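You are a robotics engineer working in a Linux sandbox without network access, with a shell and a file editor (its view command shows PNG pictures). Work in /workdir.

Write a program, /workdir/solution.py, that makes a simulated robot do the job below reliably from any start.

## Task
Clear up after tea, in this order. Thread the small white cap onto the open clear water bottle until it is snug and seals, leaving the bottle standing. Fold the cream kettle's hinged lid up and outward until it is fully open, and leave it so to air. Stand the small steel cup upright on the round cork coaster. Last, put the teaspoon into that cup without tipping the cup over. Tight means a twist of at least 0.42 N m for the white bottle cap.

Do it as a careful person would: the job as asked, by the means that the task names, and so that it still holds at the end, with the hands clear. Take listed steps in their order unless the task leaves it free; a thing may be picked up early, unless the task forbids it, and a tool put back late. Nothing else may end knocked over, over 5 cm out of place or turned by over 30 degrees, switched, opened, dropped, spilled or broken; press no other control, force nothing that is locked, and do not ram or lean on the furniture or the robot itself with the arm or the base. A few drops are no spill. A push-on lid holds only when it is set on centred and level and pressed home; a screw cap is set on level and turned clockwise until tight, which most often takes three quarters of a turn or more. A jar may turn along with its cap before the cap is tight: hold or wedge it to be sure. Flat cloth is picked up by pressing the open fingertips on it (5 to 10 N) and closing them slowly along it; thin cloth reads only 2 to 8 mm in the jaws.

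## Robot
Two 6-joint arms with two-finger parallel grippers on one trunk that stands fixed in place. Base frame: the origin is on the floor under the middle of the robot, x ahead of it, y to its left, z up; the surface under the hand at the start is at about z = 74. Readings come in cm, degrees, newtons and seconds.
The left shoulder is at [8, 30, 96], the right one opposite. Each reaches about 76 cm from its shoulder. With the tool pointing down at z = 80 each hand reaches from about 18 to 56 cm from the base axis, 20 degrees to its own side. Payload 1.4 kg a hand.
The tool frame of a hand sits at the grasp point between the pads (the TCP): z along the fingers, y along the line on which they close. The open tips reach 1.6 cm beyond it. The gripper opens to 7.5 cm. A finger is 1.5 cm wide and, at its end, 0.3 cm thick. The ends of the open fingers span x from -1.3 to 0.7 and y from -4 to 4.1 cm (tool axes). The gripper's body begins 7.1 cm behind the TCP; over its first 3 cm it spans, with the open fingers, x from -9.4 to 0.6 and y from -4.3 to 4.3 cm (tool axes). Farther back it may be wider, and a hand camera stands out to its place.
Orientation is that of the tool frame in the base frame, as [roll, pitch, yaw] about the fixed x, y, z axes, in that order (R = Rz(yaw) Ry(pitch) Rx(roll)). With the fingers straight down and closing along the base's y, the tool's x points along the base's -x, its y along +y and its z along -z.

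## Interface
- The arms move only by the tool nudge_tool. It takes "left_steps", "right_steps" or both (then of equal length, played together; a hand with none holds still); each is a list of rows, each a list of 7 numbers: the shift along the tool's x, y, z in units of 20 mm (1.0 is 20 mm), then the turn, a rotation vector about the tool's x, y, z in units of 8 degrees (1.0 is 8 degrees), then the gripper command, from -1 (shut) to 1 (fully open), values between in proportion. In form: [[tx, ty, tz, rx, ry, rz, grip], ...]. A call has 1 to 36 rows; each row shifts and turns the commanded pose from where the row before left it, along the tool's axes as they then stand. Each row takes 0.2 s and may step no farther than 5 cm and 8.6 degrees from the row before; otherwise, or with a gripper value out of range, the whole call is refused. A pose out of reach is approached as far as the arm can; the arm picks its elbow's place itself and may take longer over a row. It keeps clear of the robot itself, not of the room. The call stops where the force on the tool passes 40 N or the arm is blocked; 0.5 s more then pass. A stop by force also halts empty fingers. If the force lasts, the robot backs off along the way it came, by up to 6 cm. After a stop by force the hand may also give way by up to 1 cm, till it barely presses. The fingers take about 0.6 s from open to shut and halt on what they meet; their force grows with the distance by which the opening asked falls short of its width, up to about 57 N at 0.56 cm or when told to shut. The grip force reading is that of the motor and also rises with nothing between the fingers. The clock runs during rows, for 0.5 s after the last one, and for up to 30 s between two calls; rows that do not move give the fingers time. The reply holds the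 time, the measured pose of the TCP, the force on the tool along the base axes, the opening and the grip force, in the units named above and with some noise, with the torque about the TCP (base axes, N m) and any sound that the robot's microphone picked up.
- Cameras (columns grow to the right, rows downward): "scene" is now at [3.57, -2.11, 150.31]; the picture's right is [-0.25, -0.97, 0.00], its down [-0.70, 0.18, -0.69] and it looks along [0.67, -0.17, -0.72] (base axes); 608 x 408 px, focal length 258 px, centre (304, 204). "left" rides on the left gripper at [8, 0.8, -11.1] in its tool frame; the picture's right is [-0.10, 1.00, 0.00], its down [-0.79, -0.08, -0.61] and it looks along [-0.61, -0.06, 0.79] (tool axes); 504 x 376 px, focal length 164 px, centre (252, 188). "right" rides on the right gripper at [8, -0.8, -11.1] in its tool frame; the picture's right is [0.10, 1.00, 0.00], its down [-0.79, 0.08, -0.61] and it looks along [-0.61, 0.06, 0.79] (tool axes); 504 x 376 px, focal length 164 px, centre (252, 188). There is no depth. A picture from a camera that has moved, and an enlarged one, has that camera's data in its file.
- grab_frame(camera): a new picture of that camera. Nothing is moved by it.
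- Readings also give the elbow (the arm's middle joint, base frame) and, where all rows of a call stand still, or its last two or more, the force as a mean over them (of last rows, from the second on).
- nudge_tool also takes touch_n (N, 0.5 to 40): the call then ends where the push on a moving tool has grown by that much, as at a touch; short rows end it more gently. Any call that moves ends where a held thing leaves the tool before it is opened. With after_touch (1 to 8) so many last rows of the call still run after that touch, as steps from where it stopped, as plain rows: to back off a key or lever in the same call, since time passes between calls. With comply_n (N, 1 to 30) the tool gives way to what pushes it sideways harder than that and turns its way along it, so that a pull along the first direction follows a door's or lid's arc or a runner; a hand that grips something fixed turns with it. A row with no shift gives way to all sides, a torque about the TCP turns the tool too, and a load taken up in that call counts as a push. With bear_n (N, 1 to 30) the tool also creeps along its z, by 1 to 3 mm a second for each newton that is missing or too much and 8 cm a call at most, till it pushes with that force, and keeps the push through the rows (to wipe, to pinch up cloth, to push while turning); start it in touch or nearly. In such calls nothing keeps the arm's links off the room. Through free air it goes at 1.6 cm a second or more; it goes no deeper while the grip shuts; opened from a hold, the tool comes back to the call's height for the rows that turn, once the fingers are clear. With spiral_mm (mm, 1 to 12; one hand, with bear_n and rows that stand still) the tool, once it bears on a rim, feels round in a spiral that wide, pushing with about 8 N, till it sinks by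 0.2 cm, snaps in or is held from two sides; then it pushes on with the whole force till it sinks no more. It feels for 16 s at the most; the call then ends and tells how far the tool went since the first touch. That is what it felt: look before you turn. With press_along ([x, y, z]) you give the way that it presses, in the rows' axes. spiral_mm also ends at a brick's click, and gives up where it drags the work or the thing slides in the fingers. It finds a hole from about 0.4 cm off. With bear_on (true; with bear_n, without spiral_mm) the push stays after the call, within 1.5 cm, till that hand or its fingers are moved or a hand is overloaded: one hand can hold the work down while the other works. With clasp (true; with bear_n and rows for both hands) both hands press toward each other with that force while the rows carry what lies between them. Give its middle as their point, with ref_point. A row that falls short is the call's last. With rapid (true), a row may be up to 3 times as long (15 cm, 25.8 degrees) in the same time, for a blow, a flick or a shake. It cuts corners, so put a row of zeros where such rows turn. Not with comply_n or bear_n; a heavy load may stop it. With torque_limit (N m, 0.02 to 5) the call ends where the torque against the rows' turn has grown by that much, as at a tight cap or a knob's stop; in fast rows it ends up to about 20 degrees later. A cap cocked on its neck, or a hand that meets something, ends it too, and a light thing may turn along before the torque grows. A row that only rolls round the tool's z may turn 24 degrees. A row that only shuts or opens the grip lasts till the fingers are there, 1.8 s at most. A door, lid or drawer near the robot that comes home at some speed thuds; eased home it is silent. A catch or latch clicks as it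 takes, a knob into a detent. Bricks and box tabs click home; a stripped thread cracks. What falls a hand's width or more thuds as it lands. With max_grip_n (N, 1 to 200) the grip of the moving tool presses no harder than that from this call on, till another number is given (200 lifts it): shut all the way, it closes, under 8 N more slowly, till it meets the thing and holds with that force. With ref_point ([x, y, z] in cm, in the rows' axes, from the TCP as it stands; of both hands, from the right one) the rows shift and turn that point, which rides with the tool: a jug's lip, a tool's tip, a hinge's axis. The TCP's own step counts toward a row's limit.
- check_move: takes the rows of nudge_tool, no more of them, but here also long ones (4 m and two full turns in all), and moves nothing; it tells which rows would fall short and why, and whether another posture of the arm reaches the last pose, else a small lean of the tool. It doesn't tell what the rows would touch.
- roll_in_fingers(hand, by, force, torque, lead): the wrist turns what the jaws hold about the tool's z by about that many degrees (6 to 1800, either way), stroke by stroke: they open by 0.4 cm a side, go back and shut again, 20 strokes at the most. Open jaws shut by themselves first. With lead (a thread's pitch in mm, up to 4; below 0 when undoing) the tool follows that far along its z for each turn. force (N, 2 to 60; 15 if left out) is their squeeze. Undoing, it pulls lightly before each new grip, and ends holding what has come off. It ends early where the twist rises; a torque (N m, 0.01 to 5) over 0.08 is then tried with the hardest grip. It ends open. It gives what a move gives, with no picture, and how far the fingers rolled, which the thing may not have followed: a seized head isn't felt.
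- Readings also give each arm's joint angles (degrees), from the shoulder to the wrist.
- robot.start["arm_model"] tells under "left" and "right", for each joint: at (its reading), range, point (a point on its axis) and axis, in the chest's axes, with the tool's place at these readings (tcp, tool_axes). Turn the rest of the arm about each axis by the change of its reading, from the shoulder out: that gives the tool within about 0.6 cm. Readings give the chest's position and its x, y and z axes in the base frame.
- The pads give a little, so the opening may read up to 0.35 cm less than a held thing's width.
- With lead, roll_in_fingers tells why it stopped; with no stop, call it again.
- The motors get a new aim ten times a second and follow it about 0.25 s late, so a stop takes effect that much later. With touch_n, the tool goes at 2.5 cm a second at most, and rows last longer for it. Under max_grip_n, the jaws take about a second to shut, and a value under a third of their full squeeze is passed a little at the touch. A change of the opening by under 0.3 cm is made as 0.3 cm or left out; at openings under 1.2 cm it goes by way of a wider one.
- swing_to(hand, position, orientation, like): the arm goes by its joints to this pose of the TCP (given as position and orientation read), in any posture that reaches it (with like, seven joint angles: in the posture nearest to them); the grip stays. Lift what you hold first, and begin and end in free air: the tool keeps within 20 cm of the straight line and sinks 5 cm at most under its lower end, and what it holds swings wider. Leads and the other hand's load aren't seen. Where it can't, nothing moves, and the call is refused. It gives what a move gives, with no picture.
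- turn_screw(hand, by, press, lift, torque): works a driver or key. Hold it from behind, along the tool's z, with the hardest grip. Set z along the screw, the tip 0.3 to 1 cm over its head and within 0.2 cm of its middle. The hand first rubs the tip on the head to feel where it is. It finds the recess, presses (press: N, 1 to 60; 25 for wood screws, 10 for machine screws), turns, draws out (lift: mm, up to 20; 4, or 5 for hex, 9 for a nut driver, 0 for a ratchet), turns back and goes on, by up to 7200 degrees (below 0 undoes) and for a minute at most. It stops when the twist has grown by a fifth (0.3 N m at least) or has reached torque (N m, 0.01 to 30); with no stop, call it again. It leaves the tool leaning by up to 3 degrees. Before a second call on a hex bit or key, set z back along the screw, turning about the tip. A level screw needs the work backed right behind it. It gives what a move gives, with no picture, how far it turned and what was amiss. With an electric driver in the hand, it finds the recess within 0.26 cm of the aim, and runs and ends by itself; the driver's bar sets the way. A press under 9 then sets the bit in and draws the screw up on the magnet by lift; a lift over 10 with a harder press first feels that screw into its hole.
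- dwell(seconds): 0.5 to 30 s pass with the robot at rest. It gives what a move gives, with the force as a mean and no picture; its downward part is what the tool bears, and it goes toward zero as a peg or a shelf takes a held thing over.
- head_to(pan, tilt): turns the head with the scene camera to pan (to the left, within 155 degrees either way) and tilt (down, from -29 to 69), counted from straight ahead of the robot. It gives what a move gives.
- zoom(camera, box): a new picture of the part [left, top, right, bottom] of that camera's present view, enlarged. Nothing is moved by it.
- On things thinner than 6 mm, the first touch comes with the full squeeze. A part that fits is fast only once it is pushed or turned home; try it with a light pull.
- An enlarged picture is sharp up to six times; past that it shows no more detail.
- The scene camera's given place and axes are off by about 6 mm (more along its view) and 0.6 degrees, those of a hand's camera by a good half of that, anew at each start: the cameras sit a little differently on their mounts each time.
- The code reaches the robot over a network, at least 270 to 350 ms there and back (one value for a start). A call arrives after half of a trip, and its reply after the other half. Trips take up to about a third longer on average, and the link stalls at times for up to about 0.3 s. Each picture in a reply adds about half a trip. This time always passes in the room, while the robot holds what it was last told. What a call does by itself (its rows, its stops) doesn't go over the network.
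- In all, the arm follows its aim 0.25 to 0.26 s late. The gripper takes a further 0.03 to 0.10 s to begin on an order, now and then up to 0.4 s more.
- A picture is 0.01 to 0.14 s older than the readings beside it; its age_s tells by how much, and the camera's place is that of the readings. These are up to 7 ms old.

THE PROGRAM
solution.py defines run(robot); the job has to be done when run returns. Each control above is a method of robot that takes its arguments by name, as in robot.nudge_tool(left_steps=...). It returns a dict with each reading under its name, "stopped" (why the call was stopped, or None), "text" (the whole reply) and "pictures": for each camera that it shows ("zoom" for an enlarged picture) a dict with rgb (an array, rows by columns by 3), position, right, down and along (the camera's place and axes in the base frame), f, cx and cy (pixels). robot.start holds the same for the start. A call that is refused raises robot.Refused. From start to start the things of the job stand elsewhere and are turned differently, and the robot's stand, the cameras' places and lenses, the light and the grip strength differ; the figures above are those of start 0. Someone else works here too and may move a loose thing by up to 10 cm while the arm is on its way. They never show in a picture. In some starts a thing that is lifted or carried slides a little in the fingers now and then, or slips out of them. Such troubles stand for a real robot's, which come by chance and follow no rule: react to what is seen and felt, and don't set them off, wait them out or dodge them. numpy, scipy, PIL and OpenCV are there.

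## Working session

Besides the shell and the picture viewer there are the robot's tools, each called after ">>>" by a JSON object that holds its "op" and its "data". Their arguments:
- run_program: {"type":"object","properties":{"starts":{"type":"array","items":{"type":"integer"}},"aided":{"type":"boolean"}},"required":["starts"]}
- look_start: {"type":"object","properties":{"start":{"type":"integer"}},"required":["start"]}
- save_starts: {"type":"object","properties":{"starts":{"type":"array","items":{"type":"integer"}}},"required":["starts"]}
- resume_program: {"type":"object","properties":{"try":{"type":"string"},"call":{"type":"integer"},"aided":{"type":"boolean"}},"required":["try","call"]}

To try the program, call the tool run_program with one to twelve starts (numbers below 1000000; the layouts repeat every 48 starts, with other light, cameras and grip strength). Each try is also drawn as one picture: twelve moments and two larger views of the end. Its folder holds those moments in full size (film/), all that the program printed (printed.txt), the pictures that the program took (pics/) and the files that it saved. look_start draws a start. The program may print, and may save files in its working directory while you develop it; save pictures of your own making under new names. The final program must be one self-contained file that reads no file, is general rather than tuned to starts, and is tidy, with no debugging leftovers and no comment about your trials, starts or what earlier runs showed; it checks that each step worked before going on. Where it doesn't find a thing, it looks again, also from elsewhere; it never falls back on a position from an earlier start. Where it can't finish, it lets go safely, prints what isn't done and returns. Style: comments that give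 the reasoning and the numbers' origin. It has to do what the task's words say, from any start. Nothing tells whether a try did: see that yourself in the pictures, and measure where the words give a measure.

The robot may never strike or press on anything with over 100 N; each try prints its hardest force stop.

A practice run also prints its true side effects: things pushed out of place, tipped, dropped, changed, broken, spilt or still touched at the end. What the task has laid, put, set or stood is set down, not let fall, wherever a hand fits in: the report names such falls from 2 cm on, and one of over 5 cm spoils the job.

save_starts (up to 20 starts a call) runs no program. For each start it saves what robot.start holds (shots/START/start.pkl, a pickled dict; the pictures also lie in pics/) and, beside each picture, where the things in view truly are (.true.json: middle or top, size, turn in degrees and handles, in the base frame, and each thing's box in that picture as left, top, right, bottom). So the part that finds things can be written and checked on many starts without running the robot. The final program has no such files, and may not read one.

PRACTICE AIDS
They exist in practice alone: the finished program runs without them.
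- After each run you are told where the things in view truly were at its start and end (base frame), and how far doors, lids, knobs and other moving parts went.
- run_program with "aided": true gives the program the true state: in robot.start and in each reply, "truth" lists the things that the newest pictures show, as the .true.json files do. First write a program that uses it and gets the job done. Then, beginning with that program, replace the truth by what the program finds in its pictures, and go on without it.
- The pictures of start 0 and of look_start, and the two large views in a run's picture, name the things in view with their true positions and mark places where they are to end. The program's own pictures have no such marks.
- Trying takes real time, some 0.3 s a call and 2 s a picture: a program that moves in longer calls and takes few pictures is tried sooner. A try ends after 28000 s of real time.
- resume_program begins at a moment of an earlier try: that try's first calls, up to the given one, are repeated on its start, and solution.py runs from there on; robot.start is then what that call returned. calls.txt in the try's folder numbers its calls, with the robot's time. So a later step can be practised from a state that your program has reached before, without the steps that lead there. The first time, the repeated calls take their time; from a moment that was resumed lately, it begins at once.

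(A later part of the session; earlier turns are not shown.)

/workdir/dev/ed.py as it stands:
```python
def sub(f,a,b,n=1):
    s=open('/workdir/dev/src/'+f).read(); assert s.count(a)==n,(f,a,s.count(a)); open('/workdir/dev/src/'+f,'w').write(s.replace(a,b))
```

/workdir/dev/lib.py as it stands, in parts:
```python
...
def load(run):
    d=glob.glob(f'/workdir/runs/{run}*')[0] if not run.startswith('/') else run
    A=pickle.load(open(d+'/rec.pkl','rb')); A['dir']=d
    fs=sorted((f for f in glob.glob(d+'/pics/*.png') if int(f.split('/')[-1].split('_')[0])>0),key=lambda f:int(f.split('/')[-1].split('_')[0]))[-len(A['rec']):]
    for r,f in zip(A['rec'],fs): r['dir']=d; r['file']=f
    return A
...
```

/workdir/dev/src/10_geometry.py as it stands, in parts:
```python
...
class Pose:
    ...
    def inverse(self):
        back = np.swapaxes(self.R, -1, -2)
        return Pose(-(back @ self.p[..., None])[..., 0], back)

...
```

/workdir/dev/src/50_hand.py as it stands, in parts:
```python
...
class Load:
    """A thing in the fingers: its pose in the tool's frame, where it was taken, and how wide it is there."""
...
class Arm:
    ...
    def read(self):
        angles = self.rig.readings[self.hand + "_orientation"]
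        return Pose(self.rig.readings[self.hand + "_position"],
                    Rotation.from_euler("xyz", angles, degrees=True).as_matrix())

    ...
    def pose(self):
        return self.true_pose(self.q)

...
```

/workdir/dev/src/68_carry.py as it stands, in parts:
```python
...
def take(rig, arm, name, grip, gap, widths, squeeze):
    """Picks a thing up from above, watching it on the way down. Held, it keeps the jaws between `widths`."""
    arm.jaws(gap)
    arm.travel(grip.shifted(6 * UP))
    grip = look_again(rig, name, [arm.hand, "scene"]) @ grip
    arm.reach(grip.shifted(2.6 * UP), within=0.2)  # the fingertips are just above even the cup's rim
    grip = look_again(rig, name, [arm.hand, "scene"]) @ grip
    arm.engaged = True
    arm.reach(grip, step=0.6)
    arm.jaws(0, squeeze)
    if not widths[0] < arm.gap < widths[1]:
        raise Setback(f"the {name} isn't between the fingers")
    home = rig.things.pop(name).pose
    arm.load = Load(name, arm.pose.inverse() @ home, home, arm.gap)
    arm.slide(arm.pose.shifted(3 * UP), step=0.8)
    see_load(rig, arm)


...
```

```bash
cd /workdir && cat dev/src/75_kettle.py dev/src/80_cup.py
```

```text
# ---------------------------------------------------------------------------- step 2: the kettle

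LID_OPEN = 82.0
RIM = 19.6  # the height of the spout's rim
LID_PLATE = np.maximum(ring(5.7, 0, -6.2), [-10.5, -9, 0])  # in the lid's frame: a disc with a straight front edge
LOWER_FACE, TIP_TOP = np.array([0.65, 0, 0.3]), np.array([-0.8, 0, 1.6])  # on the shut fingers, in tool axes


def lid_frame(kettle, angle):
    """The lid's frame, with its origin on the hinge."""
    return kettle.pose @ Pose(HINGE, about(1, angle))


def on_knob(kettle, heading, lean, angle=0.0):
    """The grip on the knob at a lid angle. The knob pivots between the pads, so the hand keeps its lean."""
    lid = lid_frame(kettle, angle)
    return placing([-0.5, 0, 0.3], lid.at(KNOB - HINGE + 0.1 * UP), lid.R @ aim(heading, lean) @ about(1, -angle))


def on_spout(kettle, side, heading, lean):
    """Shut fingers that lie across the rim of the spout's left or right wall, clear of the lid."""
    return kettle.pose @ placing(LOWER_FACE, [-6.9, 1.7 * side, RIM], aim(heading, lean))


def under_lid(kettle, side, heading, lean, depth):
    """Shut fingers that reach in over the rim, `depth` past the lid's front edge."""
    return kettle.pose @ placing(TIP_TOP, [-3.6, 2.6 * side, RIM + 2.3] + depth * level(heading), aim(heading, lean))


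def on_underside(kettle, heading, lean, angle):
    """Shut fingertips on the lid's underside at a lid angle; off its middle line, they would swivel the kettle."""
    return placing(TIP_TOP, lid_frame(kettle, angle).at([-7.0, 0, -1.05]), kettle.pose.R @ aim(heading, lean))


def plan_lid(rig):
    """The hand that works the lid, its helper, and a heading and lean for each of their four parts."""
    kettle = rig.things["kettle"]
    arm = min(rig.arms.values(), key=lambda arm: np.linalg.norm(kettle.p - ARM_BASE[arm.hand]))
    helper, side = rig.arms[OTHER[arm.hand]], SIDE[arm.hand]
    far = (np.full((1, 3), 1e3), np.zeros(1))  # stands for another arm that is out of the way

    def choose(who, what, poses, gap, other_arm, liked, costs, least_lean=58):
        """The best heading (counted toward the hand's inner side) and lean; `costs` are per degree from `liked`."""
        inward, lean = grid(range(-20, 76, 5), range(least_lean, 92, 4))
        heading = -SIDE[who.hand] * inward
        way = poses(heading, lean)
        margin = np.min([who.margin(pose, gap=gap, touch=["kettle"], other_arm=other_arm) for pose in way], 0)
        k = best_of(margin, np.abs(np.column_stack([inward, lean]) - liked) @ costs + who.stretch(*way), what)
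        log(what, who.hand, heading[k], lean[k], margin[k].round(2))
        return heading[k], lean[k]

    def lifting(*how):
        return [on_knob(kettle, *how, angle) for angle in (0, 30)]

    def pressing(*how):
        return [on_spout(kettle, -side, *how)]

    def propping(*how):
        return [under_lid(kettle, -side, *how, depth) for depth in (-2, 2)]

    def pushing(*how):
        return [under_lid(kettle, side, *how, 2)] + [on_underside(kettle, *how, angle) for angle in (50, 90)]

    knob = choose(arm, "take the knob", lifting, 5.0, far, (25, 70), (0.02, 0.03))
    shut, raised = (arm.balls(arm.joints(on_knob(kettle, *knob, angle)), gap=2.3) for angle in (0, 28))
    press = choose(helper, "hold the kettle down", pressing, 0.0, shut, (45, 78), (0.01, 0.02))
    prop = choose(helper, "prop the lid", propping, 0.0, raised, (40, 86), (0.01, 0.03))
    push = choose(arm, "push the lid up", pushing, 0.0, far, (25, 82), (0.01, 0.03), least_lean=78)
    return arm, helper, knob, press, prop, push


def tug_lid(arm, helper, knob, spout):
    """Frees the lid from its catch, which may take more than the kettle weighs: the helper holds the kettle down.

    The arm is a soft spring out here, and a steady pull would fling it up when the catch gives.
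    So it tugs, a little harder each time, and falls back to 3 N. True if the lid came up.
    With the kettle's own 15 N, a press of 17 N outweighs any catch; much more would count as a blocked arm.
    """
    q, helper_q = arm.joints(knob), helper.joints(spout)
    height, press = arm.pose.p[2], 0.0

    def press_with(force):
        steps = int(abs(force - press) / 1.5) + 2
        if helper.send([helper.pushing(helper_q, -f * UP) for f in np.linspace(press, force, steps)[1:]]):
            raise Setback("the kettle can't be held down")
        return force

    for pull in np.arange(6, 33, 2.0):
        press = press_with(min(0.8 * pull, 17.0))
        tug = np.r_[np.linspace(3, pull, 5)[1:], np.linspace(pull, 3, 4)[1:]]
        stopped = arm.send([arm.pushing(q, f * UP) for f in tug], rapid=True)
        log("tug", pull, arm.pose.p[2] - height, arm.gap, stopped)
        if stopped or arm.gap < 1.5:
            raise Setback("the knob slipped from the fingers")
        if arm.pose.p[2] > height + 1.8:
            break
    press_with(0.0)
    helper.slide(spout.shifted(0.8 * UP))
    return arm.pose.p[2] > height + 1.0


def lift_lid(rig, arm, helper, knob, press, prop):
    """Lifts the lid by its knob till the helper's fingers fit under it, and leaves it lying on them."""
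    side = SIDE[arm.hand]
    grip = on_knob(rig.things["kettle"], *knob)
    arm.jaws(5.0)
    arm.travel(grip.shifted(UP - 4 * grip.R[:, 2]))
    look_again(rig, "kettle", ["scene"], ways=SHIFTED)  # the hand hides the handle, which shows the turn
    kettle = rig.things["kettle"]
    grip, spout = on_knob(kettle, *knob), on_spout(kettle, -side, *press)
    arm.engaged = True
    arm.reach(grip, step=0.6, within=0.25)
    arm.jaws(0, squeeze=HARDEST)
    if not 1.7 < arm.gap < 2.8:
        raise Setback("the knob isn't between the fingers")
    helper.jaws(0)
    helper.travel(spout.shifted(1.5 * UP - 4 * spout.R[:, 2]))
    helper.engaged = True
    helper.reach(spout.shifted(0.6 * UP), step=0.6, within=0.25)
    if not tug_lid(arm, helper, grip, spout):
        raise Setback("the kettle's lid doesn't give")
    arm.slide(*[on_knob(kettle, *knob, angle) for angle in (20, 24, 28)], step=0.6)
    helper.reach(under_lid(kettle, -side, *prop, -2.5), within=0.3)
    helper.slide(under_lid(kettle, -side, *prop, 2), step=0.6)
    arm.withdraw(5.0)


def see_lid(rig):
    """The lid's angle, by the dark plate that the head sees above a raised lid's hinge; 0 if there is none."""
    kettle = rig.locate("kettle")
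    view = rig.close_up("scene", kettle.pose.at(lathe((8, 18), (8, 32))))
    angles, turns = grid(range(62, 92, 2), range(-14, 15, 2))  # the work may have turned the kettle a little
    scores = []
    for angle, turn in zip(angles, turns):
        lid = lid_frame(kettle, angle).swung(kettle.p, about(2, turn))
        points, normals = outline(view, [lid.at(LID_PLATE)], 0.3)
        inside, outside = (sample(view.tint[..., 2], view.project(points + way * normals)) for way in (-0.3, 0.3))
        scores.append(ramp(outside - inside, 0, 0.6).mean())
    log("lid", angles[np.argmax(scores)], max(scores), tr("kettle", "kettle lid"))
    return angles[np.argmax(scores)] * (max(scores) > 0.55)  # a raised lid scores about 0.9, a shut one 0.3


def open_kettle(rig):
    """One hand lifts the lid by its knob, the other props it, and the first pushes it up from below.

    The hand can't follow the knob all the way: it ends up behind the lid, out of reach. Short of
    about 70 degrees the lid would fall shut again.
    """
    rig.spot("kettle")
    is_shut = see_lid(rig) == 0
    arm, helper, knob, press, prop, push = plan_lid(rig)
    if is_shut:
        lift_lid(rig, arm, helper, knob, press, prop)
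    kettle, side = rig.things["kettle"], SIDE[arm.hand]
    arm.jaws(0)
    (arm.reach if is_shut else arm.travel)(under_lid(kettle, side, *push, -3.5))
    arm.engaged = True
    arm.slide(under_lid(kettle, side, *push, 2), step=0.6)
    if is_shut:
        helper.withdraw()
    kettle.shape = OPEN_KETTLE
    # The 5 degrees past the lid's stop are taken up by the soft joints.
    arm.slide(*[on_underside(kettle, *push, angle) for angle in np.linspace(40, LID_OPEN + 5, 12)], step=0.6)
    arm.withdraw()


def is_open(rig):
    seen_open = see_lid(rig) >= LID_OPEN - 6  # the sight is good to some 3 degrees
    rig.things["kettle"].shape = OPEN_KETTLE if seen_open else KETTLE
    return seen_open


# ---------------------------------------------------------------------------- step 3: the cup

WALL_RADIUS, WALL_FLARE = 3.55, 5.0  # of the cup's wall, 2 cm under its rim
THIN = (0.25, 1.3)  # the opening reads 0.5 to 0.75 on the cup's wall and on the spoon's handle


def on_wall(place, heading, lean, side):
    """The grip on the left or right wall of a cup that stands at `place`; the jaws don't span the whole cup.

    They reach 2.2 cm down the wall. So that the cup doesn't swing round, the middle of all that touches it
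    has to lie at its side: that is 0.6 cm before the ends of upright pads, and 0.4 cm behind those of leaning ones.
    """
    aside = WALL_RADIUS * side[:, None] * level(heading + 90)
    ahead = (ramp(lean, 0, 30) - 0.6)[:, None] * level(heading)
    return pinch(place + aside + ahead + (CUP_HEIGHT - 2.2) * UP, heading, lean, -side * WALL_FLARE)


def plan_cup(rig):
    """The arm and its grip on the cup, and the turn to give the cup on its way to the coaster."""
    cup, goal = rig.things["cup"].p, rig.things["coaster"].p + COASTER_HEIGHT * UP
    heading, lean, side, turn = grid(range(-120, 121, 15), range(0, 46, 5), (-1, 1), range(-90, 91, 15))
    grips, ends = on_wall(cup, heading, lean, side), on_wall(goal, heading + turn, lean, side)
    arms = list(rig.arms.values())
    margin = np.array([np.min([arm.margin(poses.shifted(up * UP), gap=3.0, but=["cup"])
                               for poses in (grips, ends) for up in (0, 6)], 0) for arm in arms])
    cost = np.array([arm.stretch(grips, ends) for arm in arms]) + 0.03 * lean + 0.003 * (np.abs(turn) + np.abs(heading))
    which, k = np.unravel_index(best_of(margin, cost, "take the cup to the coaster"), margin.shape)
    log("cup plan", arms[which].hand, heading[k], lean[k], side[k], turn[k], margin[which, k])
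    return arms[which], grips[k], turn[k]


def stand_cup(rig):
    """Carries the cup by its wall, a few centimetres over the table, and sets it on the coaster's middle."""
    has_spoon = is_in_cup(rig)  # if the cup is pushed off later on, the handle is in the way and rides along
    arm, grip, turn = plan_cup(rig)
    take(rig, arm, "cup", grip, 3.0, THIN, squeeze=25)
    if has_spoon:
        del rig.things["spoon"]
    goal = Pose(rig.things["coaster"].p + COASTER_HEIGHT * UP, about(2, turn) @ arm.load.home.R)
    arm.travel((goal @ arm.load.held.inverse()).shifted(3 * UP))
    goal = goal.shifted(look_again(rig, "coaster", [arm.hand, "scene"]).p)
    see_load(rig, arm)
    set_down(rig, arm, goal)
    rig.spot("cup", arm.hand)


def is_on_coaster(rig):
    """The cup's rim is seen level, and its foot (3.1 in radius) lies well within the coaster (5.0)."""
    return np.linalg.norm((rig.locate("cup").p - rig.locate("coaster").p)[:2]) < 1.5


# ---------------------------------------------------------------------------- step 4: the spoon

SPOON_GRIP, SPOON_TIP = np.array([-3.2, 0, 0.1]), np.array([7.0, 0, 1.2])
SPOON_SLOPE = 44.0  # a little steeper than it comes to rest, from the bottom's corner over the rim
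# At rest it slopes by 40 degrees, and only its handle shows. The origin is under the middle of the cup.
SPOON_AT_REST = placing([0, 0, 0.7], [-2.95, 0, 4.85], about(1, 40))
SPOON_HANDLE = [SPOON.pieces[0], mirrored([-4, 0.42, 0.6], [-0.8, 0.32, 0.9])]
LEANING_SPOON = Shape("other", [SPOON_AT_REST.at(piece) for piece in SPOON_HANDLE],
                      [(-5.0, 1.5, 7.5), (-7.5, 1.5, 9.6)], is_round=False, any_edge=True)


def in_cup(cup, heading):
    """The spoon in the cup, bowl first, 1 cm short of resting there.

    It must not touch while it is held: by its edges, it would snap round in the pads and kick the cup.
    """
    return placing(SPOON_TIP, cup.p + 2.0 * level(heading) + 1.4 * UP, about(2, heading) @ about(1, SPOON_SLOPE))


def plan_spoon(rig):
    """The arm and its grip across the spoon's handle, and the heading that the spoon gets in the cup."""
    spoon, cup = rig.locate("spoon"), rig.things["cup"]
    about_face, lean, heading = grid((0, 180), range(-40, 46, 5), range(-180, 180, 15))
    on_handle = pinch(SPOON_GRIP, about_face, lean)
    grips, ends = spoon.pose @ on_handle, in_cup(cup, heading) @ on_handle
    arms = list(rig.arms.values())
    margin = np.array([np.min([arm.margin(poses.shifted(up * UP), gap=3.0, but=["spoon"], touch=["table", touched])
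                               for poses, touched in ((grips, "coaster"), (ends, "cup")) for up in (0, 6)], 0)
                       for arm in arms])
    cost = np.array([arm.stretch(grips, ends) + 0.003 * np.abs(arm.joints(grips) - arm.joints(ends)).max(-1)
                     for arm in arms]) + 0.03 * np.abs(lean)
    which, k = np.unravel_index(best_of(margin, cost, "take the spoon to the cup"), margin.shape)
    log("spoon plan", arms[which].hand, about_face[k], lean[k], heading[k], margin[which, k])
    return arms[which], grips[k], heading[k]


def put_spoon(rig):
    """Lowers the spoon over the middle of the cup and lays it against the rim, so that it has no way to fall."""
    arm, grip, heading = plan_spoon(rig)
    take(rig, arm, "spoon", grip, 3.0, THIN, squeeze=25)
    back = 2 * UP - 1.5 * level(heading)
    arm.travel((in_cup(rig.things["cup"], heading) @ arm.load.held.inverse()).shifted(back + 4 * UP))
    look_again(rig, "cup", [arm.hand, "scene"])
    see_load(rig, arm)
    end = in_cup(rig.things["cup"], heading) @ arm.load.held.inverse()
    arm.reach(end.shifted(back), step=0.8, within=0.2)
    arm.slide(end, step=0.3)
    arm.withdraw(2.5)
    rig.things["spoon"] = Thing(LEANING_SPOON, Pose(rig.things["cup"].p, about(2, heading)))


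def is_in_cup(rig):
    """The spoon's handle is seen leaning out over the cup's rim, on whichever side."""
    cup, spoon = rig.locate("cup"), rig.things.get("spoon")
    if rig.is_known("spoon") and spoon.shape is SPOON and spoon.shown > 0.8:
        return False
    view = rig.close_up("scene", cup.pose.at(lathe((9, 4), (9, 11))))

    def score(handle):
        points, normals = outline(view, handle.pieces(), 0.25)
        return handle.fit * sample(view.colours["other"], view.project(points - 0.25 * normals)).mean()

    guesses = [Thing(LEANING_SPOON, Pose(cup.p, about(2, heading))) for heading in range(0, 360, 5)]
    handle = max((guess.fitted(view, np.diag([0.8, 0.8, 0.3, 3, 3, 10]), 0.6) for guess in guesses), key=score)
    log("handle", bearing(handle.pose.R[:, 0]), score(handle), handle.shown, tr("teaspoon"))
    is_seen = score(handle) > 0.83  # a handle scores about 0.95, other edges up to 0.75
    if is_seen:
        rig.things["spoon"] = handle
    elif spoon and spoon.shape is LEANING_SPOON:
        del rig.things["spoon"]
    return is_seen
```

```bash
cd /workdir && sed -n 1,125p dev/src/10_geometry.py && cat dev/ed.py
```

```text
# ---------------------------------------------------------------------------- geometry

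TABLE = 74.0
UP = np.array([0.0, 0.0, 1.0])
SIDE = {"left": 1.0, "right": -1.0}
OTHER = {"left": "right", "right": "left"}


def about(axis, angle):
    """Rotation matrices about coordinate axis 0, 1 or 2; angle may be an array."""
    angle = np.radians(angle)
    i, j = (axis + 1) % 3, (axis + 2) % 3
    R = np.zeros(np.shape(angle) + (3, 3))
    R[..., axis, axis] = 1
    R[..., i, i] = R[..., j, j] = np.cos(angle)
    R[..., j, i] = np.sin(angle)
    R[..., i, j] = -np.sin(angle)
    return R


def turned(vector):
    """Rotation matrix of a rotation vector."""
    return Rotation.from_rotvec(vector, degrees=True).as_matrix()


def turn_of(R):
    """Rotation vector of a rotation matrix."""
    return Rotation.from_matrix(R).as_rotvec(degrees=True)


def aim(heading, lean=0.0, bank=0.0):
    """Tool axes with the fingers down, tipped toward `heading` by `lean` and sideways by `bank`.

    Without bank the jaws close along a level line, across the heading.
    """
    return about(2, heading) @ about(0, bank) @ about(1, 180 - np.asarray(lean, float))


def level(heading):
    """Level unit vectors that point along the headings."""
    return about(2, heading)[..., 0]


def bearing(vector):
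    return np.degrees(np.arctan2(vector[..., 1], vector[..., 0]))


def heading_of(R):
    """The heading of tool axes, whatever their lean."""
    return wrap(bearing(R[..., 1]) - 90)


def wrap(angle):
    return (angle + 180) % 360 - 180


def ramp(value, zero, one):
    """0 at `zero`, 1 at `one`, straight in between."""
    return np.clip((value - zero) / (one - zero), 0, 1)


def grid(*values):
    """All combinations of the values, as one flat array for each."""
    return [v.ravel().astype(float) for v in np.meshgrid(*values, indexing="ij")]


class Pose:
    """A frame (or an array of frames): origin p and axes R."""

    def __init__(self, p, R):
        self.p, self.R = np.asarray(p, float), np.asarray(R, float)

    def __matmul__(self, other):
        return Pose(self.at(other.p), self.R @ other.R)

    def __getitem__(self, index):
        return Pose(np.broadcast_to(self.p, self.R.shape[:-1])[index], self.R[index])

    def at(self, local):
        """Where a point given in this frame lies."""
        return self.p + (self.R @ np.asarray(local, float)[..., None])[..., 0]

    def inverse(self):
        back = np.swapaxes(self.R, -1, -2)
        return Pose(-(back @ self.p[..., None])[..., 0], back)

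    def shifted(self, by):
        return Pose(self.p + by, self.R)

    def corrected(self, error):
        """Shifted by error[:3] and turned about its origin by the rotation vector error[3:]."""
        return Pose(self.p + error[:3], turned(error[3:]) @ self.R)

    def error_to(self, other):
        return np.r_[other.p - self.p, turn_of(other.R @ self.R.T)]

    def distance(self, other, per_degree=0.1):
        error = self.error_to(other)
        return max(np.linalg.norm(error[:3]), per_degree * np.linalg.norm(error[3:]))

    def swung(self, pivot, R):
        """Turned by R about the point `pivot`."""
        return Pose(pivot + (R @ (self.p - pivot)[..., None])[..., 0], R @ self.R)


def placing(local, point, R):
    """The pose with axes R that puts its own point `local` on `point`."""
    return Pose(point - R @ np.asarray(local, float), R)


def between_poses(poses, step, turn):
    """The poses with as many more between them as keep each step within `step` cm and `turn` degrees."""
    path = [poses[0]]
    for here, there in zip(poses, poses[1:]):
        count = max(1, int(np.ceil(here.distance(there, step / turn) / step)))
        path += [here.corrected(here.error_to(there) * k / count) for k in range(1, count + 1)]
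    return path


def on_table(camera, rays):
    """Where rays, given in a camera's axes, meet the table."""
    rays = rays @ camera.R.T
    return camera.p + rays * (TABLE - camera.p[2]) / np.minimum(rays[..., 2:], -1e-3)
def sub(f,a,b,n=1):
    s=open('/workdir/dev/src/'+f).read(); assert s.count(a)==n,(f,a,s.count(a)); open('/workdir/dev/src/'+f,'w').write(s.replace(a,b))
```

```bash
cd /workdir && cat dev/src/40_things.py && ls runs | tail -20
```

```text
# ---------------------------------------------------------------------------- things

def ring(radius, z, x=0.0, length=None):
    """Points round a level circle, or round an ellipse with the half `length` along x."""
    return level(np.arange(0, 360, 7.5)) * [length or radius, radius, 0] + [x, 0, z]


def lathe(*profile):
    return np.vstack([ring(radius, z) for radius, z in profile])


def mirrored(*points):
    return np.vstack([points, np.array(points) * [1, -1, 1]])


class Shape:
    """A thing's look in its own frame (origin under its middle, x along its heading).

    Its outline is that of convex `pieces`; `posts` (x, radius, height) cover it as an obstacle.
    It is searched for by the `colour` that lies `inset` inside the outline of its `mark`.
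    """

    def __init__(self, colour, pieces, posts, mark=None, inset=0.5, is_round=True, any_edge=False):
        self.colour, self.pieces, self.posts = colour, pieces, posts
        self.mark, self.inset, self.is_round, self.any_edge = mark or pieces, inset, is_round, any_edge


# All sizes were measured in calibrated close-ups.
BOTTLE_HEIGHT, CAP_HEIGHT, CUP_HEIGHT, COASTER_HEIGHT = 17.9, 1.7, 5.2, 0.6
CUP_RADIUS, COASTER_RADIUS = 3.9, 5.0
NECK = lathe((2.0, 15.2), (1.95, BOTTLE_HEIGHT))
BOTTLE = Shape("clear", [lathe((3.15, 0), (3.47, 0.8), (3.52, 12.8), (3.24, 14.0), (2.64, 15.2)), NECK],
               [(0, 3.45, 14.5), (0, 2.2, BOTTLE_HEIGHT + 0.4)])
CAP_SEAT = 16.95  # the height of the cap's lower edge on the start of the thread; tight, it is 0.5 lower
CAPPED_BOTTLE = Shape("clear", BOTTLE.pieces + [lathe((2.18, CAP_SEAT - 0.5), (2.18, CAP_SEAT + 1.2))], BOTTLE.posts)
CAP = Shape("white", [lathe((2.18, 0), (2.18, CAP_HEIGHT))], [(0, 2.2, CAP_HEIGHT)])
COASTER = Shape("cork", [lathe((COASTER_RADIUS, 0), (COASTER_RADIUS, COASTER_HEIGHT))],
                [(0, COASTER_RADIUS, COASTER_HEIGHT)])
# The cup's outer wall mirrors what it stands on, so only its rim and inside show.
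CUP = Shape("grey", [ring(CUP_RADIUS, CUP_HEIGHT)], [(0, CUP_RADIUS, CUP_HEIGHT)])
SPOON = Shape("other", [mirrored([-7, 0.3, 0.3], [-6.6, 0.47, 0.3], [-4, 0.42, 0.6]),
                        mirrored([-4, 0.42, 0.6], [2.4, 0.22, 1.2]), ring(1.45, 1.2, 4.65, 2.35)],
              [(-5.5, 1.5, 0.8), (-2.5, 1.5, 1.2), (0.5, 1.5, 1.4), (4.6, 2.4, 1.4)], inset=0.25, is_round=False)
# The kettle heads from its spout to its handle, which is a tube round the given (x, z). Its outline
# runs along its black foot, not the table. Once open, the lid stands before the handle.
KNOB, HINGE = np.array([-1.25, 0, 22.3]), np.array([6.25, 0, 19.9])
HANDLE = np.vstack([lathe((0.4, -1.1), (0.9, -0.7), (1.18, 0), (0.9, 0.7), (0.4, 1.1)) + [x, 0, z]
                    for x, z in ((6.5, 18.5), (9.9, 18.5), (11.7, 17.4), (12.4, 15), (12.6, 7), (11.5, 5.3), (8, 4.4))])
KETTLE = Shape("lid", [lathe((8.0, 1.65), (7.95, 3.0), (6.0, 20.2)), HANDLE],
               [(0, 8.0, 6), (0, 7.5, 13), (0, 6.7, 21), (-6.3, 2.4, 20), (KNOB[0], 1.4, 23.1), (10, 4.0, 20)],
               mark=[ring(6.0, 20.0), mirrored([-8.2, 0.5, 19.6], [-4.5, 3.9, 19.6]), HANDLE[HANDLE[:, 2] > 16]],
               is_round=False, any_edge=True)
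OPEN_KETTLE = Shape("lid", [lathe((8.0, 1.65), (7.95, 3.0), (6.0, 19.4))], KETTLE.posts + [(6.0, 6.0, 31.5)],
                    any_edge=True)

SHAPES = {"kettle": KETTLE, "bottle": BOTTLE, "coaster": COASTER, "cup": CUP, "spoon": SPOON, "cap": CAP}

# The ways in which a thing on the table can be off, each scaled by how far it may be.
SHIFTED_AND_TURNED = np.diag([3.0, 3.0, 0, 0, 0, 20.0])
SHIFTED = SHIFTED_AND_TURNED[:2]


def hulls(view, pieces):
    return [piece[cv2.convexHull(view.project(piece).astype(np.float32), returnPoints=False).ravel()]
            for piece in pieces]


def outline(view, pieces, spacing):
    """Points along the outline that the view has of convex pieces, and the outward normals there."""
    rims = hulls(view, pieces)
    points, normals = [], []
    for rim in rims:
        edges = np.roll(rim, -1, 0) - rim
        across = np.cross(edges, rim - view.pose.p)
        run = np.r_[0, np.cumsum(np.linalg.norm(across, axis=1) / np.linalg.norm(rim - view.pose.p, axis=1))]
        at = np.arange(spacing / 2, run[-1], spacing)
        k = np.searchsorted(run, at) - 1
        along = rim[k] + edges[k] * ((at - run[k]) / np.diff(run)[k])[:, None]
        outward = across[k] / np.linalg.norm(across[k], axis=1, keepdims=True)
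        free = np.ones(len(at), bool)
        for other in rims:
            if other is not rim:
                walls = np.cross(np.roll(other, -1, 0) - other, other - view.pose.p)
                free &= ((along + 0.1 * outward - view.pose.p) @ walls.T > 0).any(1)
        points.append(along[free])
        normals.append(outward[free])
    return np.vstack(points), np.vstack(normals)


class Thing:
    """A shape at a pose. A picture has `shown` a share of its outline, and confirmed the share `fit` of that."""

    def __init__(self, shape, pose, fit=0.0, shown=0.0):
        self.shape, self.pose, self.fit, self.shown = shape, pose, fit, shown

    @property
    def p(self):
        return self.pose.p

    @property
    def is_there(self):
        return self.fit > 0.6 and self.shown > 0.25

    @property
    def is_gone(self):
        """Its place is in plain view, and it isn't there."""
        return self.shown > 0.4 and not self.is_there

    def pieces(self):
        return [self.pose.at(piece) for piece in self.shape.pieces]

    def points(self):
        return np.vstack(self.pieces())

    def posts(self):
        tops = [(self.pose.at([x, 0, height]), radius) for x, radius, height in self.shape.posts]
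        return [(x, y, radius, top) for (x, y, top), radius in tops]

    def hide(self, view):
        """Masks it in a view, so that it isn't taken for the edge of something else."""
        for x, y, radius, top in self.posts():
            view.hide_hull(lathe((radius, self.p[2]), (radius, top)) + [x, y, 0])

    def edges(self, view, reach, any_edge):
        """The outline's visible points and normals, and how far outward the picture has its edge there."""
        points, normals = outline(view, self.pieces(), 0.25)
        if not len(points):  # it lies behind the camera
            return points, normals, np.zeros(0), 0.0
        steps = np.linspace(-1.5, 1.5, 37) * reach
        pixels = view.project(points[:, None] + steps[:, None] * normals[:, None])
        seen = sample(view.seen, pixels) > 0.99
        drop = view.edge_strength(pixels, any_edge) * cv2.erode(seen.astype(np.uint8), np.ones((1, 7), np.uint8))
        best = (drop * np.exp(-0.25 * (steps / reach) ** 2)).argmax(1)
        near = np.maximum(drop, 0) ** 2 * (np.abs(np.arange(37) - best[:, None]) <= 3)
        offset = near @ steps / (near.sum(1) + 1e-9)
        shown = seen[:, 14:23].all(1)
        return points[shown], normals[shown], np.where(drop.max(1) > 0.12, offset, 9.0)[shown], shown.mean()

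    def fitted(self, view, ways=None, reach=1.0, any_edge=False):
        """The thing moved along `ways` till its outline lies on edges of the view, sought within about `reach`."""
        if ways is None:
            ways = SHIFTED if self.shape.is_round else SHIFTED_AND_TURNED
        thing, amounts = self, np.zeros(len(ways))
        for reach in np.maximum(reach * np.array([1, 1, 0.6, 0.4, 0.25, 0.25]), 0.25):
            points, normals, offsets, shown = thing.edges(view, reach, any_edge or self.shape.any_edge)
            slopes = np.hstack([normals, np.radians(np.cross(points - thing.p, normals))]) @ ways.T
            change = np.zeros(len(ways))
            for scale in reach * np.array([1.5, 0.8, 0.4, 0.25, 0.25]):
                weights = (offsets < 9) / (1 + ((offsets - slopes @ change) / scale) ** 2) ** 2 / 0.15 ** 2
                change = np.linalg.solve(slopes.T * weights @ slopes + np.eye(len(ways)),
                                         slopes.T * weights @ offsets - amounts)
            amounts += change
            agree = np.abs(offsets - slopes @ change) < 0.15
            thing = Thing(self.shape, self.pose.corrected(amounts @ ways), agree.sum() / max(len(agree), 20), shown)
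        return thing


def scan(view, shape, spots, count=3):
    """The likeliest few places for a shape among the spots: its colour inside its outline, none outside."""
    colour = view.colours[shape.colour]
    spots = spots[(np.abs(view.project(spots) / view.size - 0.5) < 0.6).all(1)]
    spots = spots[(spots - view.pose.p + 24 * UP * (shape is KETTLE)) @ view.pose.R[:, 2] > 8]
    if not len(spots):
        return []
    middle = spots.mean(0)
    facing = bearing(middle - view.pose.p)
    points, normals = outline(view, [Pose(middle, about(2, facing)).at(piece) for piece in shape.mark], 0.8)
    inner, outer = ((points + way * normals - middle) @ about(2, facing) for way in (-shape.inset, 0.6))
    core = view.project(spots + inner[:, 2].mean() * UP)
    spots = spots[sample(colour, core) + 1 - sample(view.seen, core) > 0.3]
    turns = [0] if shape.is_round else np.arange(0, 360, 6.0)
    scores = np.zeros((len(turns), len(spots)))
    for k, turn in enumerate(turns if len(spots) else []):
        poses = Pose(spots[:, None], about(2, bearing(spots - view.pose.p) + turn)[:, None])
        inside, outside = view.project(poses.at(inner)), view.project(poses.at(outer))
        seen = sample(view.seen, inside) * sample(view.seen, outside)
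        contrast = sample(colour, inside) - sample(colour, outside)
        scores[k] = (contrast * seen).sum(1) / np.maximum(seen.sum(1), 0.7 * len(inner))
    best = []
    while len(best) < count and scores.size and scores.max() > 0.15:
        k, n = np.unravel_index(scores.argmax(), scores.shape)
        heading = bearing(spots[n] - view.pose.p) + turns[k]
        best.append(Thing(shape, Pose(spots[n], about(2, heading)), scores[k, n]))
        scores[:, np.linalg.norm(spots - spots[n], axis=1) < 3] = 0
    return best
046_start18
046_start34
046_start35
047_start51
047_start55
047_start64
047_start66
047_start67
047_start69
048_start14
048_start64
048_start66
048_start69
049_start104
049_start106
049_start108
049_start114
049_start96
049_start98
050_start114
```

```bash
cd /workdir && python3 - <<'E'
exec(open('dev/ed.py').read())
sub('68_carry.py','''    arm.load = Load(name, arm.pose.inverse() @ home, home, arm.gap)
''','''    arm.load = Load(name, arm.pose.inverse() @ home, home, arm.gap)
    arm.load.held.p[1] = (grip.inverse() @ home).p[1]  # wherever the hand has got to, the jaws centre what they shut on
''')
E
dev/build.sh final && python3 dev/lint.py; dev/build.sh
```

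```text
1769 solution.py
undefined []
1839 solution.py
```

>>> {"op": "run_program", "data": {"starts": [162,145,149,153,157,173]}}

```text
start 162: the program ran to its end; ended at 491 s after 316 calls; force stops 0; side effects: none; picture: runs/051_start162/film.png
truly, at the start (base frame, cm): water bottle middle [54.4, 11.1, 82.9], turned -65.0 degrees; kettle lid middle [72.6, -9.9, 93.9], turned to -0.0 degrees (shut 0.0, open 82.0); steel cup middle [57.0, -30.0, 76.6], turned -120.0 degrees; coaster middle [54.2, -13.9, 74.3], turned 81.0 degrees; teaspoon middle [37.7, -5.7, 74.7], turned 166.0 degrees; white bottle cap middle [62.3, 16.0, 74.8], turned -180.0 degrees; battery middle [60.5, -56.0, 74.5], turned 90.0 degrees; wipe pack lid middle [74.5, 36.5, 79.0], turned to -0.0 degrees (shut 0.0, open 150.0); wet wipe pack middle [74.5, 36.5, 76.6], turned 112.0 degrees; battery middle [63.0, -56.0, 74.5], turned -100.0 degrees; kettle middle [75.4, -10.0, 83.8], turned 0.0 degrees; kettle switch middle [77.8, -19.7, 76.2], turned to -0.0 degrees (shut 0.0, open 14.0); used battery box middle [58.0, -65.5, 76.2], turned -180.0 degrees; drying cloth middle [77.9, -42.2, 74.1], its own corners [[88.5, -26.3, 74.2], [62.9, -31.3, 74.5], [67.7, -57.2, 74.1], [93.2, -52.1, 74.3]], 100% lying open
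truly, at the end (base frame, cm): water bottle middle [55.1, 9.5, 82.9], turned -66.0 degrees; kettle lid middle [77.7, -10.1, 99.6], turned to 81.9 degrees (shut 0.0, open 82.0); steel cup middle [53.6, -13.8, 77.2], turned -120.0 degrees; coaster middle [54.2, -13.9, 74.3], turned 81.0 degrees; teaspoon middle [55.9, -15.5, 79.4], turned 148.0 degrees; white bottle cap middle [55.1, 9.5, 91.3], turned -176.0 degrees
truly, parts that move: kettle lid turns from 0 (shut) to 82 (open) degrees: -0 at the start, -0 to 82 on the way, 81.9 at the end; wipe pack lid turns from 0 (shut) to 150 (open) degrees: -0 at the start, -0 to -0 on the way, -0 at the end; kettle switch turns from 0 (shut) to 14 (open) degrees: -0 at the start, -0 to -0 on the way, 0 at the end
All is done.

start 145: the program ran to its end; ended at 533 s after 330 calls; force stops 0; side effects: none; picture: runs/051_start145/film.png
truly, at the start (base frame, cm): water bottle middle [44.0, 25.1, 82.9], turned -85.0 degrees; kettle lid middle [64.3, 0.1, 93.9], turned to -0.0 degrees (shut 0.0, open 82.0); steel cup middle [52.7, -17.5, 76.6], turned -128.0 degrees; coaster middle [44.1, 5.0, 74.3], turned -13.0 degrees; teaspoon middle [29.6, -0.5, 74.7], turned -108.0 degrees; battery middle [55.5, -46.0, 74.5], turned 90.0 degrees; white bottle cap middle [54.0, 26.0, 74.8], turned -180.0 degrees; battery middle [58.0, -46.0, 74.5], turned -100.0 degrees; used battery box middle [53.0, -55.5, 76.2], turned -180.0 degrees; drying cloth middle [72.9, -32.2, 74.1], its own corners [[83.5, -16.3, 74.2], [57.9, -21.3, 74.5], [62.7, -47.2, 74.1], [88.2, -42.1, 74.3]], 100% lying open; kettle switch middle [69.5, -9.7, 76.2], turned to -0.0 degrees (shut 0.0, open 14.0); kettle middle [67.1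, 0.0, 83.8], turned 0.0 degrees; wipe pack lid middle [69.5, 46.5, 79.0], turned to -0.0 degrees (shut 0.0, open 150.0); wet wipe pack middle [69.5, 46.5, 76.6], turned 112.0 degrees
truly, at the end (base frame, cm): water bottle middle [44.0, 25.3, 82.9], turned -84.0 degrees; kettle lid middle [69.3, 0.3, 99.6], turned to 81.8 degrees (shut 0.0, open 82.0); steel cup middle [43.6, 5.0, 77.2], turned -130.0 degrees; coaster middle [44.1, 5.0, 74.3], turned -13.0 degrees; teaspoon middle [46.4, 6.0, 79.4], turned -166.0 degrees; white bottle cap middle [44.0, 25.3, 91.3], turned 111.0 degrees; battery middle [55.5, -46.0, 74.5], turned 90.0 degrees; used battery box middle [53.0, -55.5, 76.2], turned -180.0 degrees; battery middle [58.0, -46.0, 74.5], turned -100.0 degrees
truly, parts that move: kettle lid turns from 0 (shut) to 82 (open) degrees: -0 at the start, -0 to 82 on the way, 81.8 at the end; kettle switch turns from 0 (shut) to 14 (open) degrees: -0 at the start, -0 to -0 on the way, 0 at the end; wipe pack lid turns from 0 (shut) to 150 (open) degrees: -0 at the start, -0 to -0 on the way, -0 at the end
Setback: the spoon slipped out of the fingers.
All is done.

start 149: the program ran to its end; ended at 487 s after 297 calls; force stops 0; side effects: none; picture: runs/051_start149/film.png
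truly, at the start (base frame, cm): water bottle middle [38.9, 8.8, 82.9], turned 59.0 degrees; kettle lid middle [61.6, -4.9, 93.9], turned to -0.0 degrees (shut 0.0, open 82.0); steel cup middle [44.8, -27.7, 76.6], turned 5.0 degrees; coaster middle [45.0, -6.5, 74.3], turned 6.0 degrees; teaspoon middle [28.0, -7.2, 74.7], turned 84.0 degrees; white bottle cap middle [51.3, 21.0, 74.8], turned -180.0 degrees; battery middle [55.5, -51.0, 74.5], turned 90.0 degrees; battery middle [58.0, -51.0, 74.5], turned -100.0 degrees; wipe pack lid middle [69.5, 41.5, 79.0], turned to -0.0 degrees (shut 0.0, open 150.0); kettle switch middle [66.8, -14.7, 76.2], turned to -0.0 degrees (shut 0.0, open 14.0); wet wipe pack middle [69.5, 41.5, 76.6], turned 112.0 degrees; used battery box middle [53.0, -60.5, 76.2], turned -180.0 degrees; kettle middle [64.4, -5.0, 83.8], turned 0.0 degrees; drying cloth middle [72.9, -37.2, 74.1], its own corners [[83.5, -21.3, 74.2], [57.9, -26.3, 74.5], [62.7, -52.2, 74.1], [88.2, -47.1, 74.3]], 100% lying open
truly, at the end (base frame, cm): water bottle middle [39.0, 8.8, 82.9], turned 57.0 degrees; kettle lid middle [66.6, -5.1, 99.6], turned to 81.7 degrees (shut 0.0, open 82.0); steel cup middle [35.1, -6.2, 77.2], turned 10.0 degrees; coaster middle [35.6, -5.7, 74.3], turned 7.0 degrees; teaspoon middle [35.6, -9.0, 79.4], turned 105.0 degrees; white bottle cap middle [39.0, 8.8, 91.3], turned 152.0 degrees; battery middle [55.5, -51.0, 74.5], turned 90.0 degrees; battery middle [58.0, -51.0, 74.5], turned -100.0 degrees; used battery box middle [53.0, -60.5, 76.2], turned -180.0 degrees
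truly, parts that move: kettle lid turns from 0 (shut) to 82 (open) degrees: -0 at the start, -0 to 82 on the way, 81.7 at the end; wipe pack lid turns from 0 (shut) to 150 (open) degrees: -0 at the start, -0 to -0 on the way, -0 at the end; kettle switch turns from 0 (shut) to 14 (open) degrees: -0 at the start, -0 to -0 on the way, 0 at the end
All is done.

start 153: the program ran to its end; ended at 522 s after 337 calls; force stops 0; side effects: none; picture: runs/051_start153/film.png
truly, at the start (base frame, cm): water bottle middle [41.8, 15.5, 82.9], turned -170.0 degrees; kettle lid middle [61.3, -8.4, 93.9], turned to -0.0 degrees (shut 0.0, open 82.0); steel cup middle [41.4, -25.2, 76.6], turned 55.0 degrees; coaster middle [42.4, -7.6, 74.3], turned -68.0 degrees; teaspoon middle [29.9, 3.6, 74.7], turned 118.0 degrees; white bottle cap middle [51.0, 17.5, 74.8], turned -180.0 degrees; kettle switch middle [66.5, -18.2, 76.2], turned to -0.0 degrees (shut 0.0, open 14.0); battery middle [60.5, -51.0, 74.5], turned 90.0 degrees; kettle middle [64.1, -8.5, 83.8], turned 0.0 degrees; battery middle [63.0, -51.0, 74.5], turned -100.0 degrees; used battery box middle [58.0, -60.5, 76.2], turned -180.0 degrees; wipe pack lid middle [74.5, 41.5, 79.0], turned to -0.0 degrees (shut 0.0, open 150.0); wet wipe pack middle [74.5, 41.5, 76.6], turned 112.0 degrees; drying cloth middle [77.9, -37.2, 74.1], its own corners [[88.5, -21.3, 74.2], [62.9, -26.3, 74.5], [67.7, -52.2, 74.1], [93.2, -47.1, 74.3]], 100% lying open
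truly, at the end (base frame, cm): water bottle middle [42.1, 15.6, 82.9], turned -171.0 degrees; kettle lid middle [66.2, -8.6, 99.6], turned to 81.9 degrees (shut 0.0, open 82.0); steel cup middle [42.1, -7.2, 77.2], turned 72.0 degrees; coaster middle [42.4, -7.6, 74.3], turned -68.0 degrees; teaspoon middle [42.1, -10.1, 79.4], turned 90.0 degrees; white bottle cap middle [42.1, 15.6, 91.3], turned 92.0 degrees; battery middle [60.5, -51.0, 74.5], turned 90.0 degrees; used battery box middle [58.0, -60.5, 76.2], turned -180.0 degrees; battery middle [63.0, -51.0, 74.5], turned -100.0 degrees
truly, parts that move: kettle lid turns from 0 (shut) to 82 (open) degrees: -0 at the start, -0 to 82 on the way, 81.9 at the end; kettle switch turns from 0 (shut) to 14 (open) degrees: -0 at the start, -0 to -0 on the way, 0 at the end; wipe pack lid turns from 0 (shut) to 150 (open) degrees: -0 at the start, -0 to -0 on the way, -0 at the end
All is done.

start 157: the program ran to its end; ended at 530 s after 348 calls; force stops 0; side effects: none; picture: runs/051_start157/film.png
truly, at the start (base frame, cm): water bottle middle [48.0, 10.0, 82.9], turned -99.0 degrees; kettle lid middle [72.2, -4.9, 93.9], turned to -0.0 degrees (shut 0.0, open 82.0); steel cup middle [58.1, -13.5, 76.6], turned -105.0 degrees; coaster middle [57.0, -1.2, 74.3], turned 78.0 degrees; teaspoon middle [34.1, -7.1, 74.7], turned -164.0 degrees; white bottle cap middle [61.9, 21.0, 74.8], turned -180.0 degrees; battery middle [60.5, -51.0, 74.5], turned 90.0 degrees; battery middle [63.0, -51.0, 74.5], turned -100.0 degrees; wipe pack lid middle [74.5, 41.5, 79.0], turned to -0.0 degrees (shut 0.0, open 150.0); used battery box middle [58.0, -60.5, 76.2], turned -180.0 degrees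; wet wipe pack middle [74.5, 41.5, 76.6], turned 112.0 degrees; drying cloth middle [77.9, -37.2, 74.1], its own corners [[88.5, -21.3, 74.2], [62.9, -26.3, 74.5], [67.7, -52.2, 74.1], [93.2, -47.1, 74.3]], 100% lying open; kettle switch middle [77.4, -14.7, 76.2], turned to -0.0 degrees (shut 0.0, open 14.0); kettle middle [75.0, -5.0, 83.8], turned 0.0 degrees
truly, at the end (base frame, cm): water bottle middle [48.1, 10.2, 82.9], turned -101.0 degrees; kettle lid middle [77.2, -5.1, 99.6], turned to 81.7 degrees (shut 0.0, open 82.0); steel cup middle [56.5, -1.2, 77.2], turned -105.0 degrees; coaster middle [57.0, -1.2, 74.3], turned 78.0 degrees; teaspoon middle [57.8, 1.4, 79.4], turned -121.0 degrees; white bottle cap middle [48.1, 10.2, 91.3], turned 102.0 degrees; battery middle [60.5, -51.0, 74.5], turned 90.0 degrees; used battery box middle [58.0, -60.5, 76.2], turned -180.0 degrees; battery middle [63.0, -51.0, 74.5], turned -100.0 degrees
truly, parts that move: kettle lid turns from 0 (shut) to 82 (open) degrees: -0 at the start, -0 to 82 on the way, 81.7 at the end; wipe pack lid turns from 0 (shut) to 150 (open) degrees: -0 at the start, -0 to -0 on the way, -0 at the end; kettle switch turns from 0 (shut) to 14 (open) degrees: -0 at the start, -0 to -0 on the way, 0 at the end; flat remote power key slides from 0 (shut) to 1 (open) mm: -0 at the start, -0 to -0 on the way, -0 at the end
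Setback: the spoon isn't where it was.
All is done.

start 173: the program ran to its end; ended at 467 s after 300 calls; force stops 0; side effects: none; picture: runs/051_start173/film.png
truly, at the start (base frame, cm): water bottle middle [35.1, 20.3, 82.9], turned 90.0 degrees; kettle lid middle [61.3, 0.4, 93.9], turned to -0.0 degrees (shut 0.0, open 82.0); steel cup middle [56.9, -20.9, 76.6], turned 85.0 degrees; coaster middle [46.5, 3.5, 74.3], turned 97.0 degrees; teaspoon middle [31.7, 11.6, 74.7], turned -7.0 degrees; white bottle cap middle [51.0, 26.3, 74.8], turned -180.0 degrees; battery middle [60.5, -51.0, 74.5], turned 90.0 degrees; battery middle [63.0, -51.0, 74.5], turned -100.0 degrees; kettle switch middle [66.5, -9.4, 76.2], turned to -0.0 degrees (shut 0.0, open 14.0); wipe pack lid middle [74.5, 41.5, 79.0], turned to -0.0 degrees (shut 0.0, open 150.0); used battery box middle [58.0, -60.5, 76.2], turned -180.0 degrees; wet wipe pack middle [74.5, 41.5, 76.6], turned 112.0 degrees; kettle middle [64.1, 0.3, 83.8], turned 0.0 degrees; drying cloth middle [77.9, -37.2, 74.1], its own corners [[88.5, -21.3, 74.2], [62.9, -26.3, 74.5], [67.7, -52.2, 74.1], [93.2, -47.1, 74.3]], 100% lying open
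truly, at the end (base frame, cm): water bottle middle [35.3, 20.3, 82.9], turned 88.0 degrees; kettle lid middle [66.3, 0.4, 99.6], turned to 81.8 degrees (shut 0.0, open 82.0); steel cup middle [46.1, 3.0, 77.2], turned 113.0 degrees; coaster middle [46.5, 3.5, 74.3], turned 96.0 degrees; teaspoon middle [45.2, 5.8, 79.4], turned -73.0 degrees; white bottle cap middle [35.3, 20.3, 91.3], turned -177.0 degrees; battery middle [60.5, -51.0, 74.5], turned 90.0 degrees; used battery box middle [58.0, -60.5, 76.2], turned -180.0 degrees
truly, parts that move: kettle lid turns from 0 (shut) to 82 (open) degrees: -0 at the start, -0 to 82 on the way, 81.8 at the end; kettle switch turns from 0 (shut) to 14 (open) degrees: -0 at the start, -0 to -0 on the way, 0 at the end; wipe pack lid turns from 0 (shut) to 150 (open) degrees: -0 at the start, -0 to -0 on the way, -0 at the end
All is done.
```

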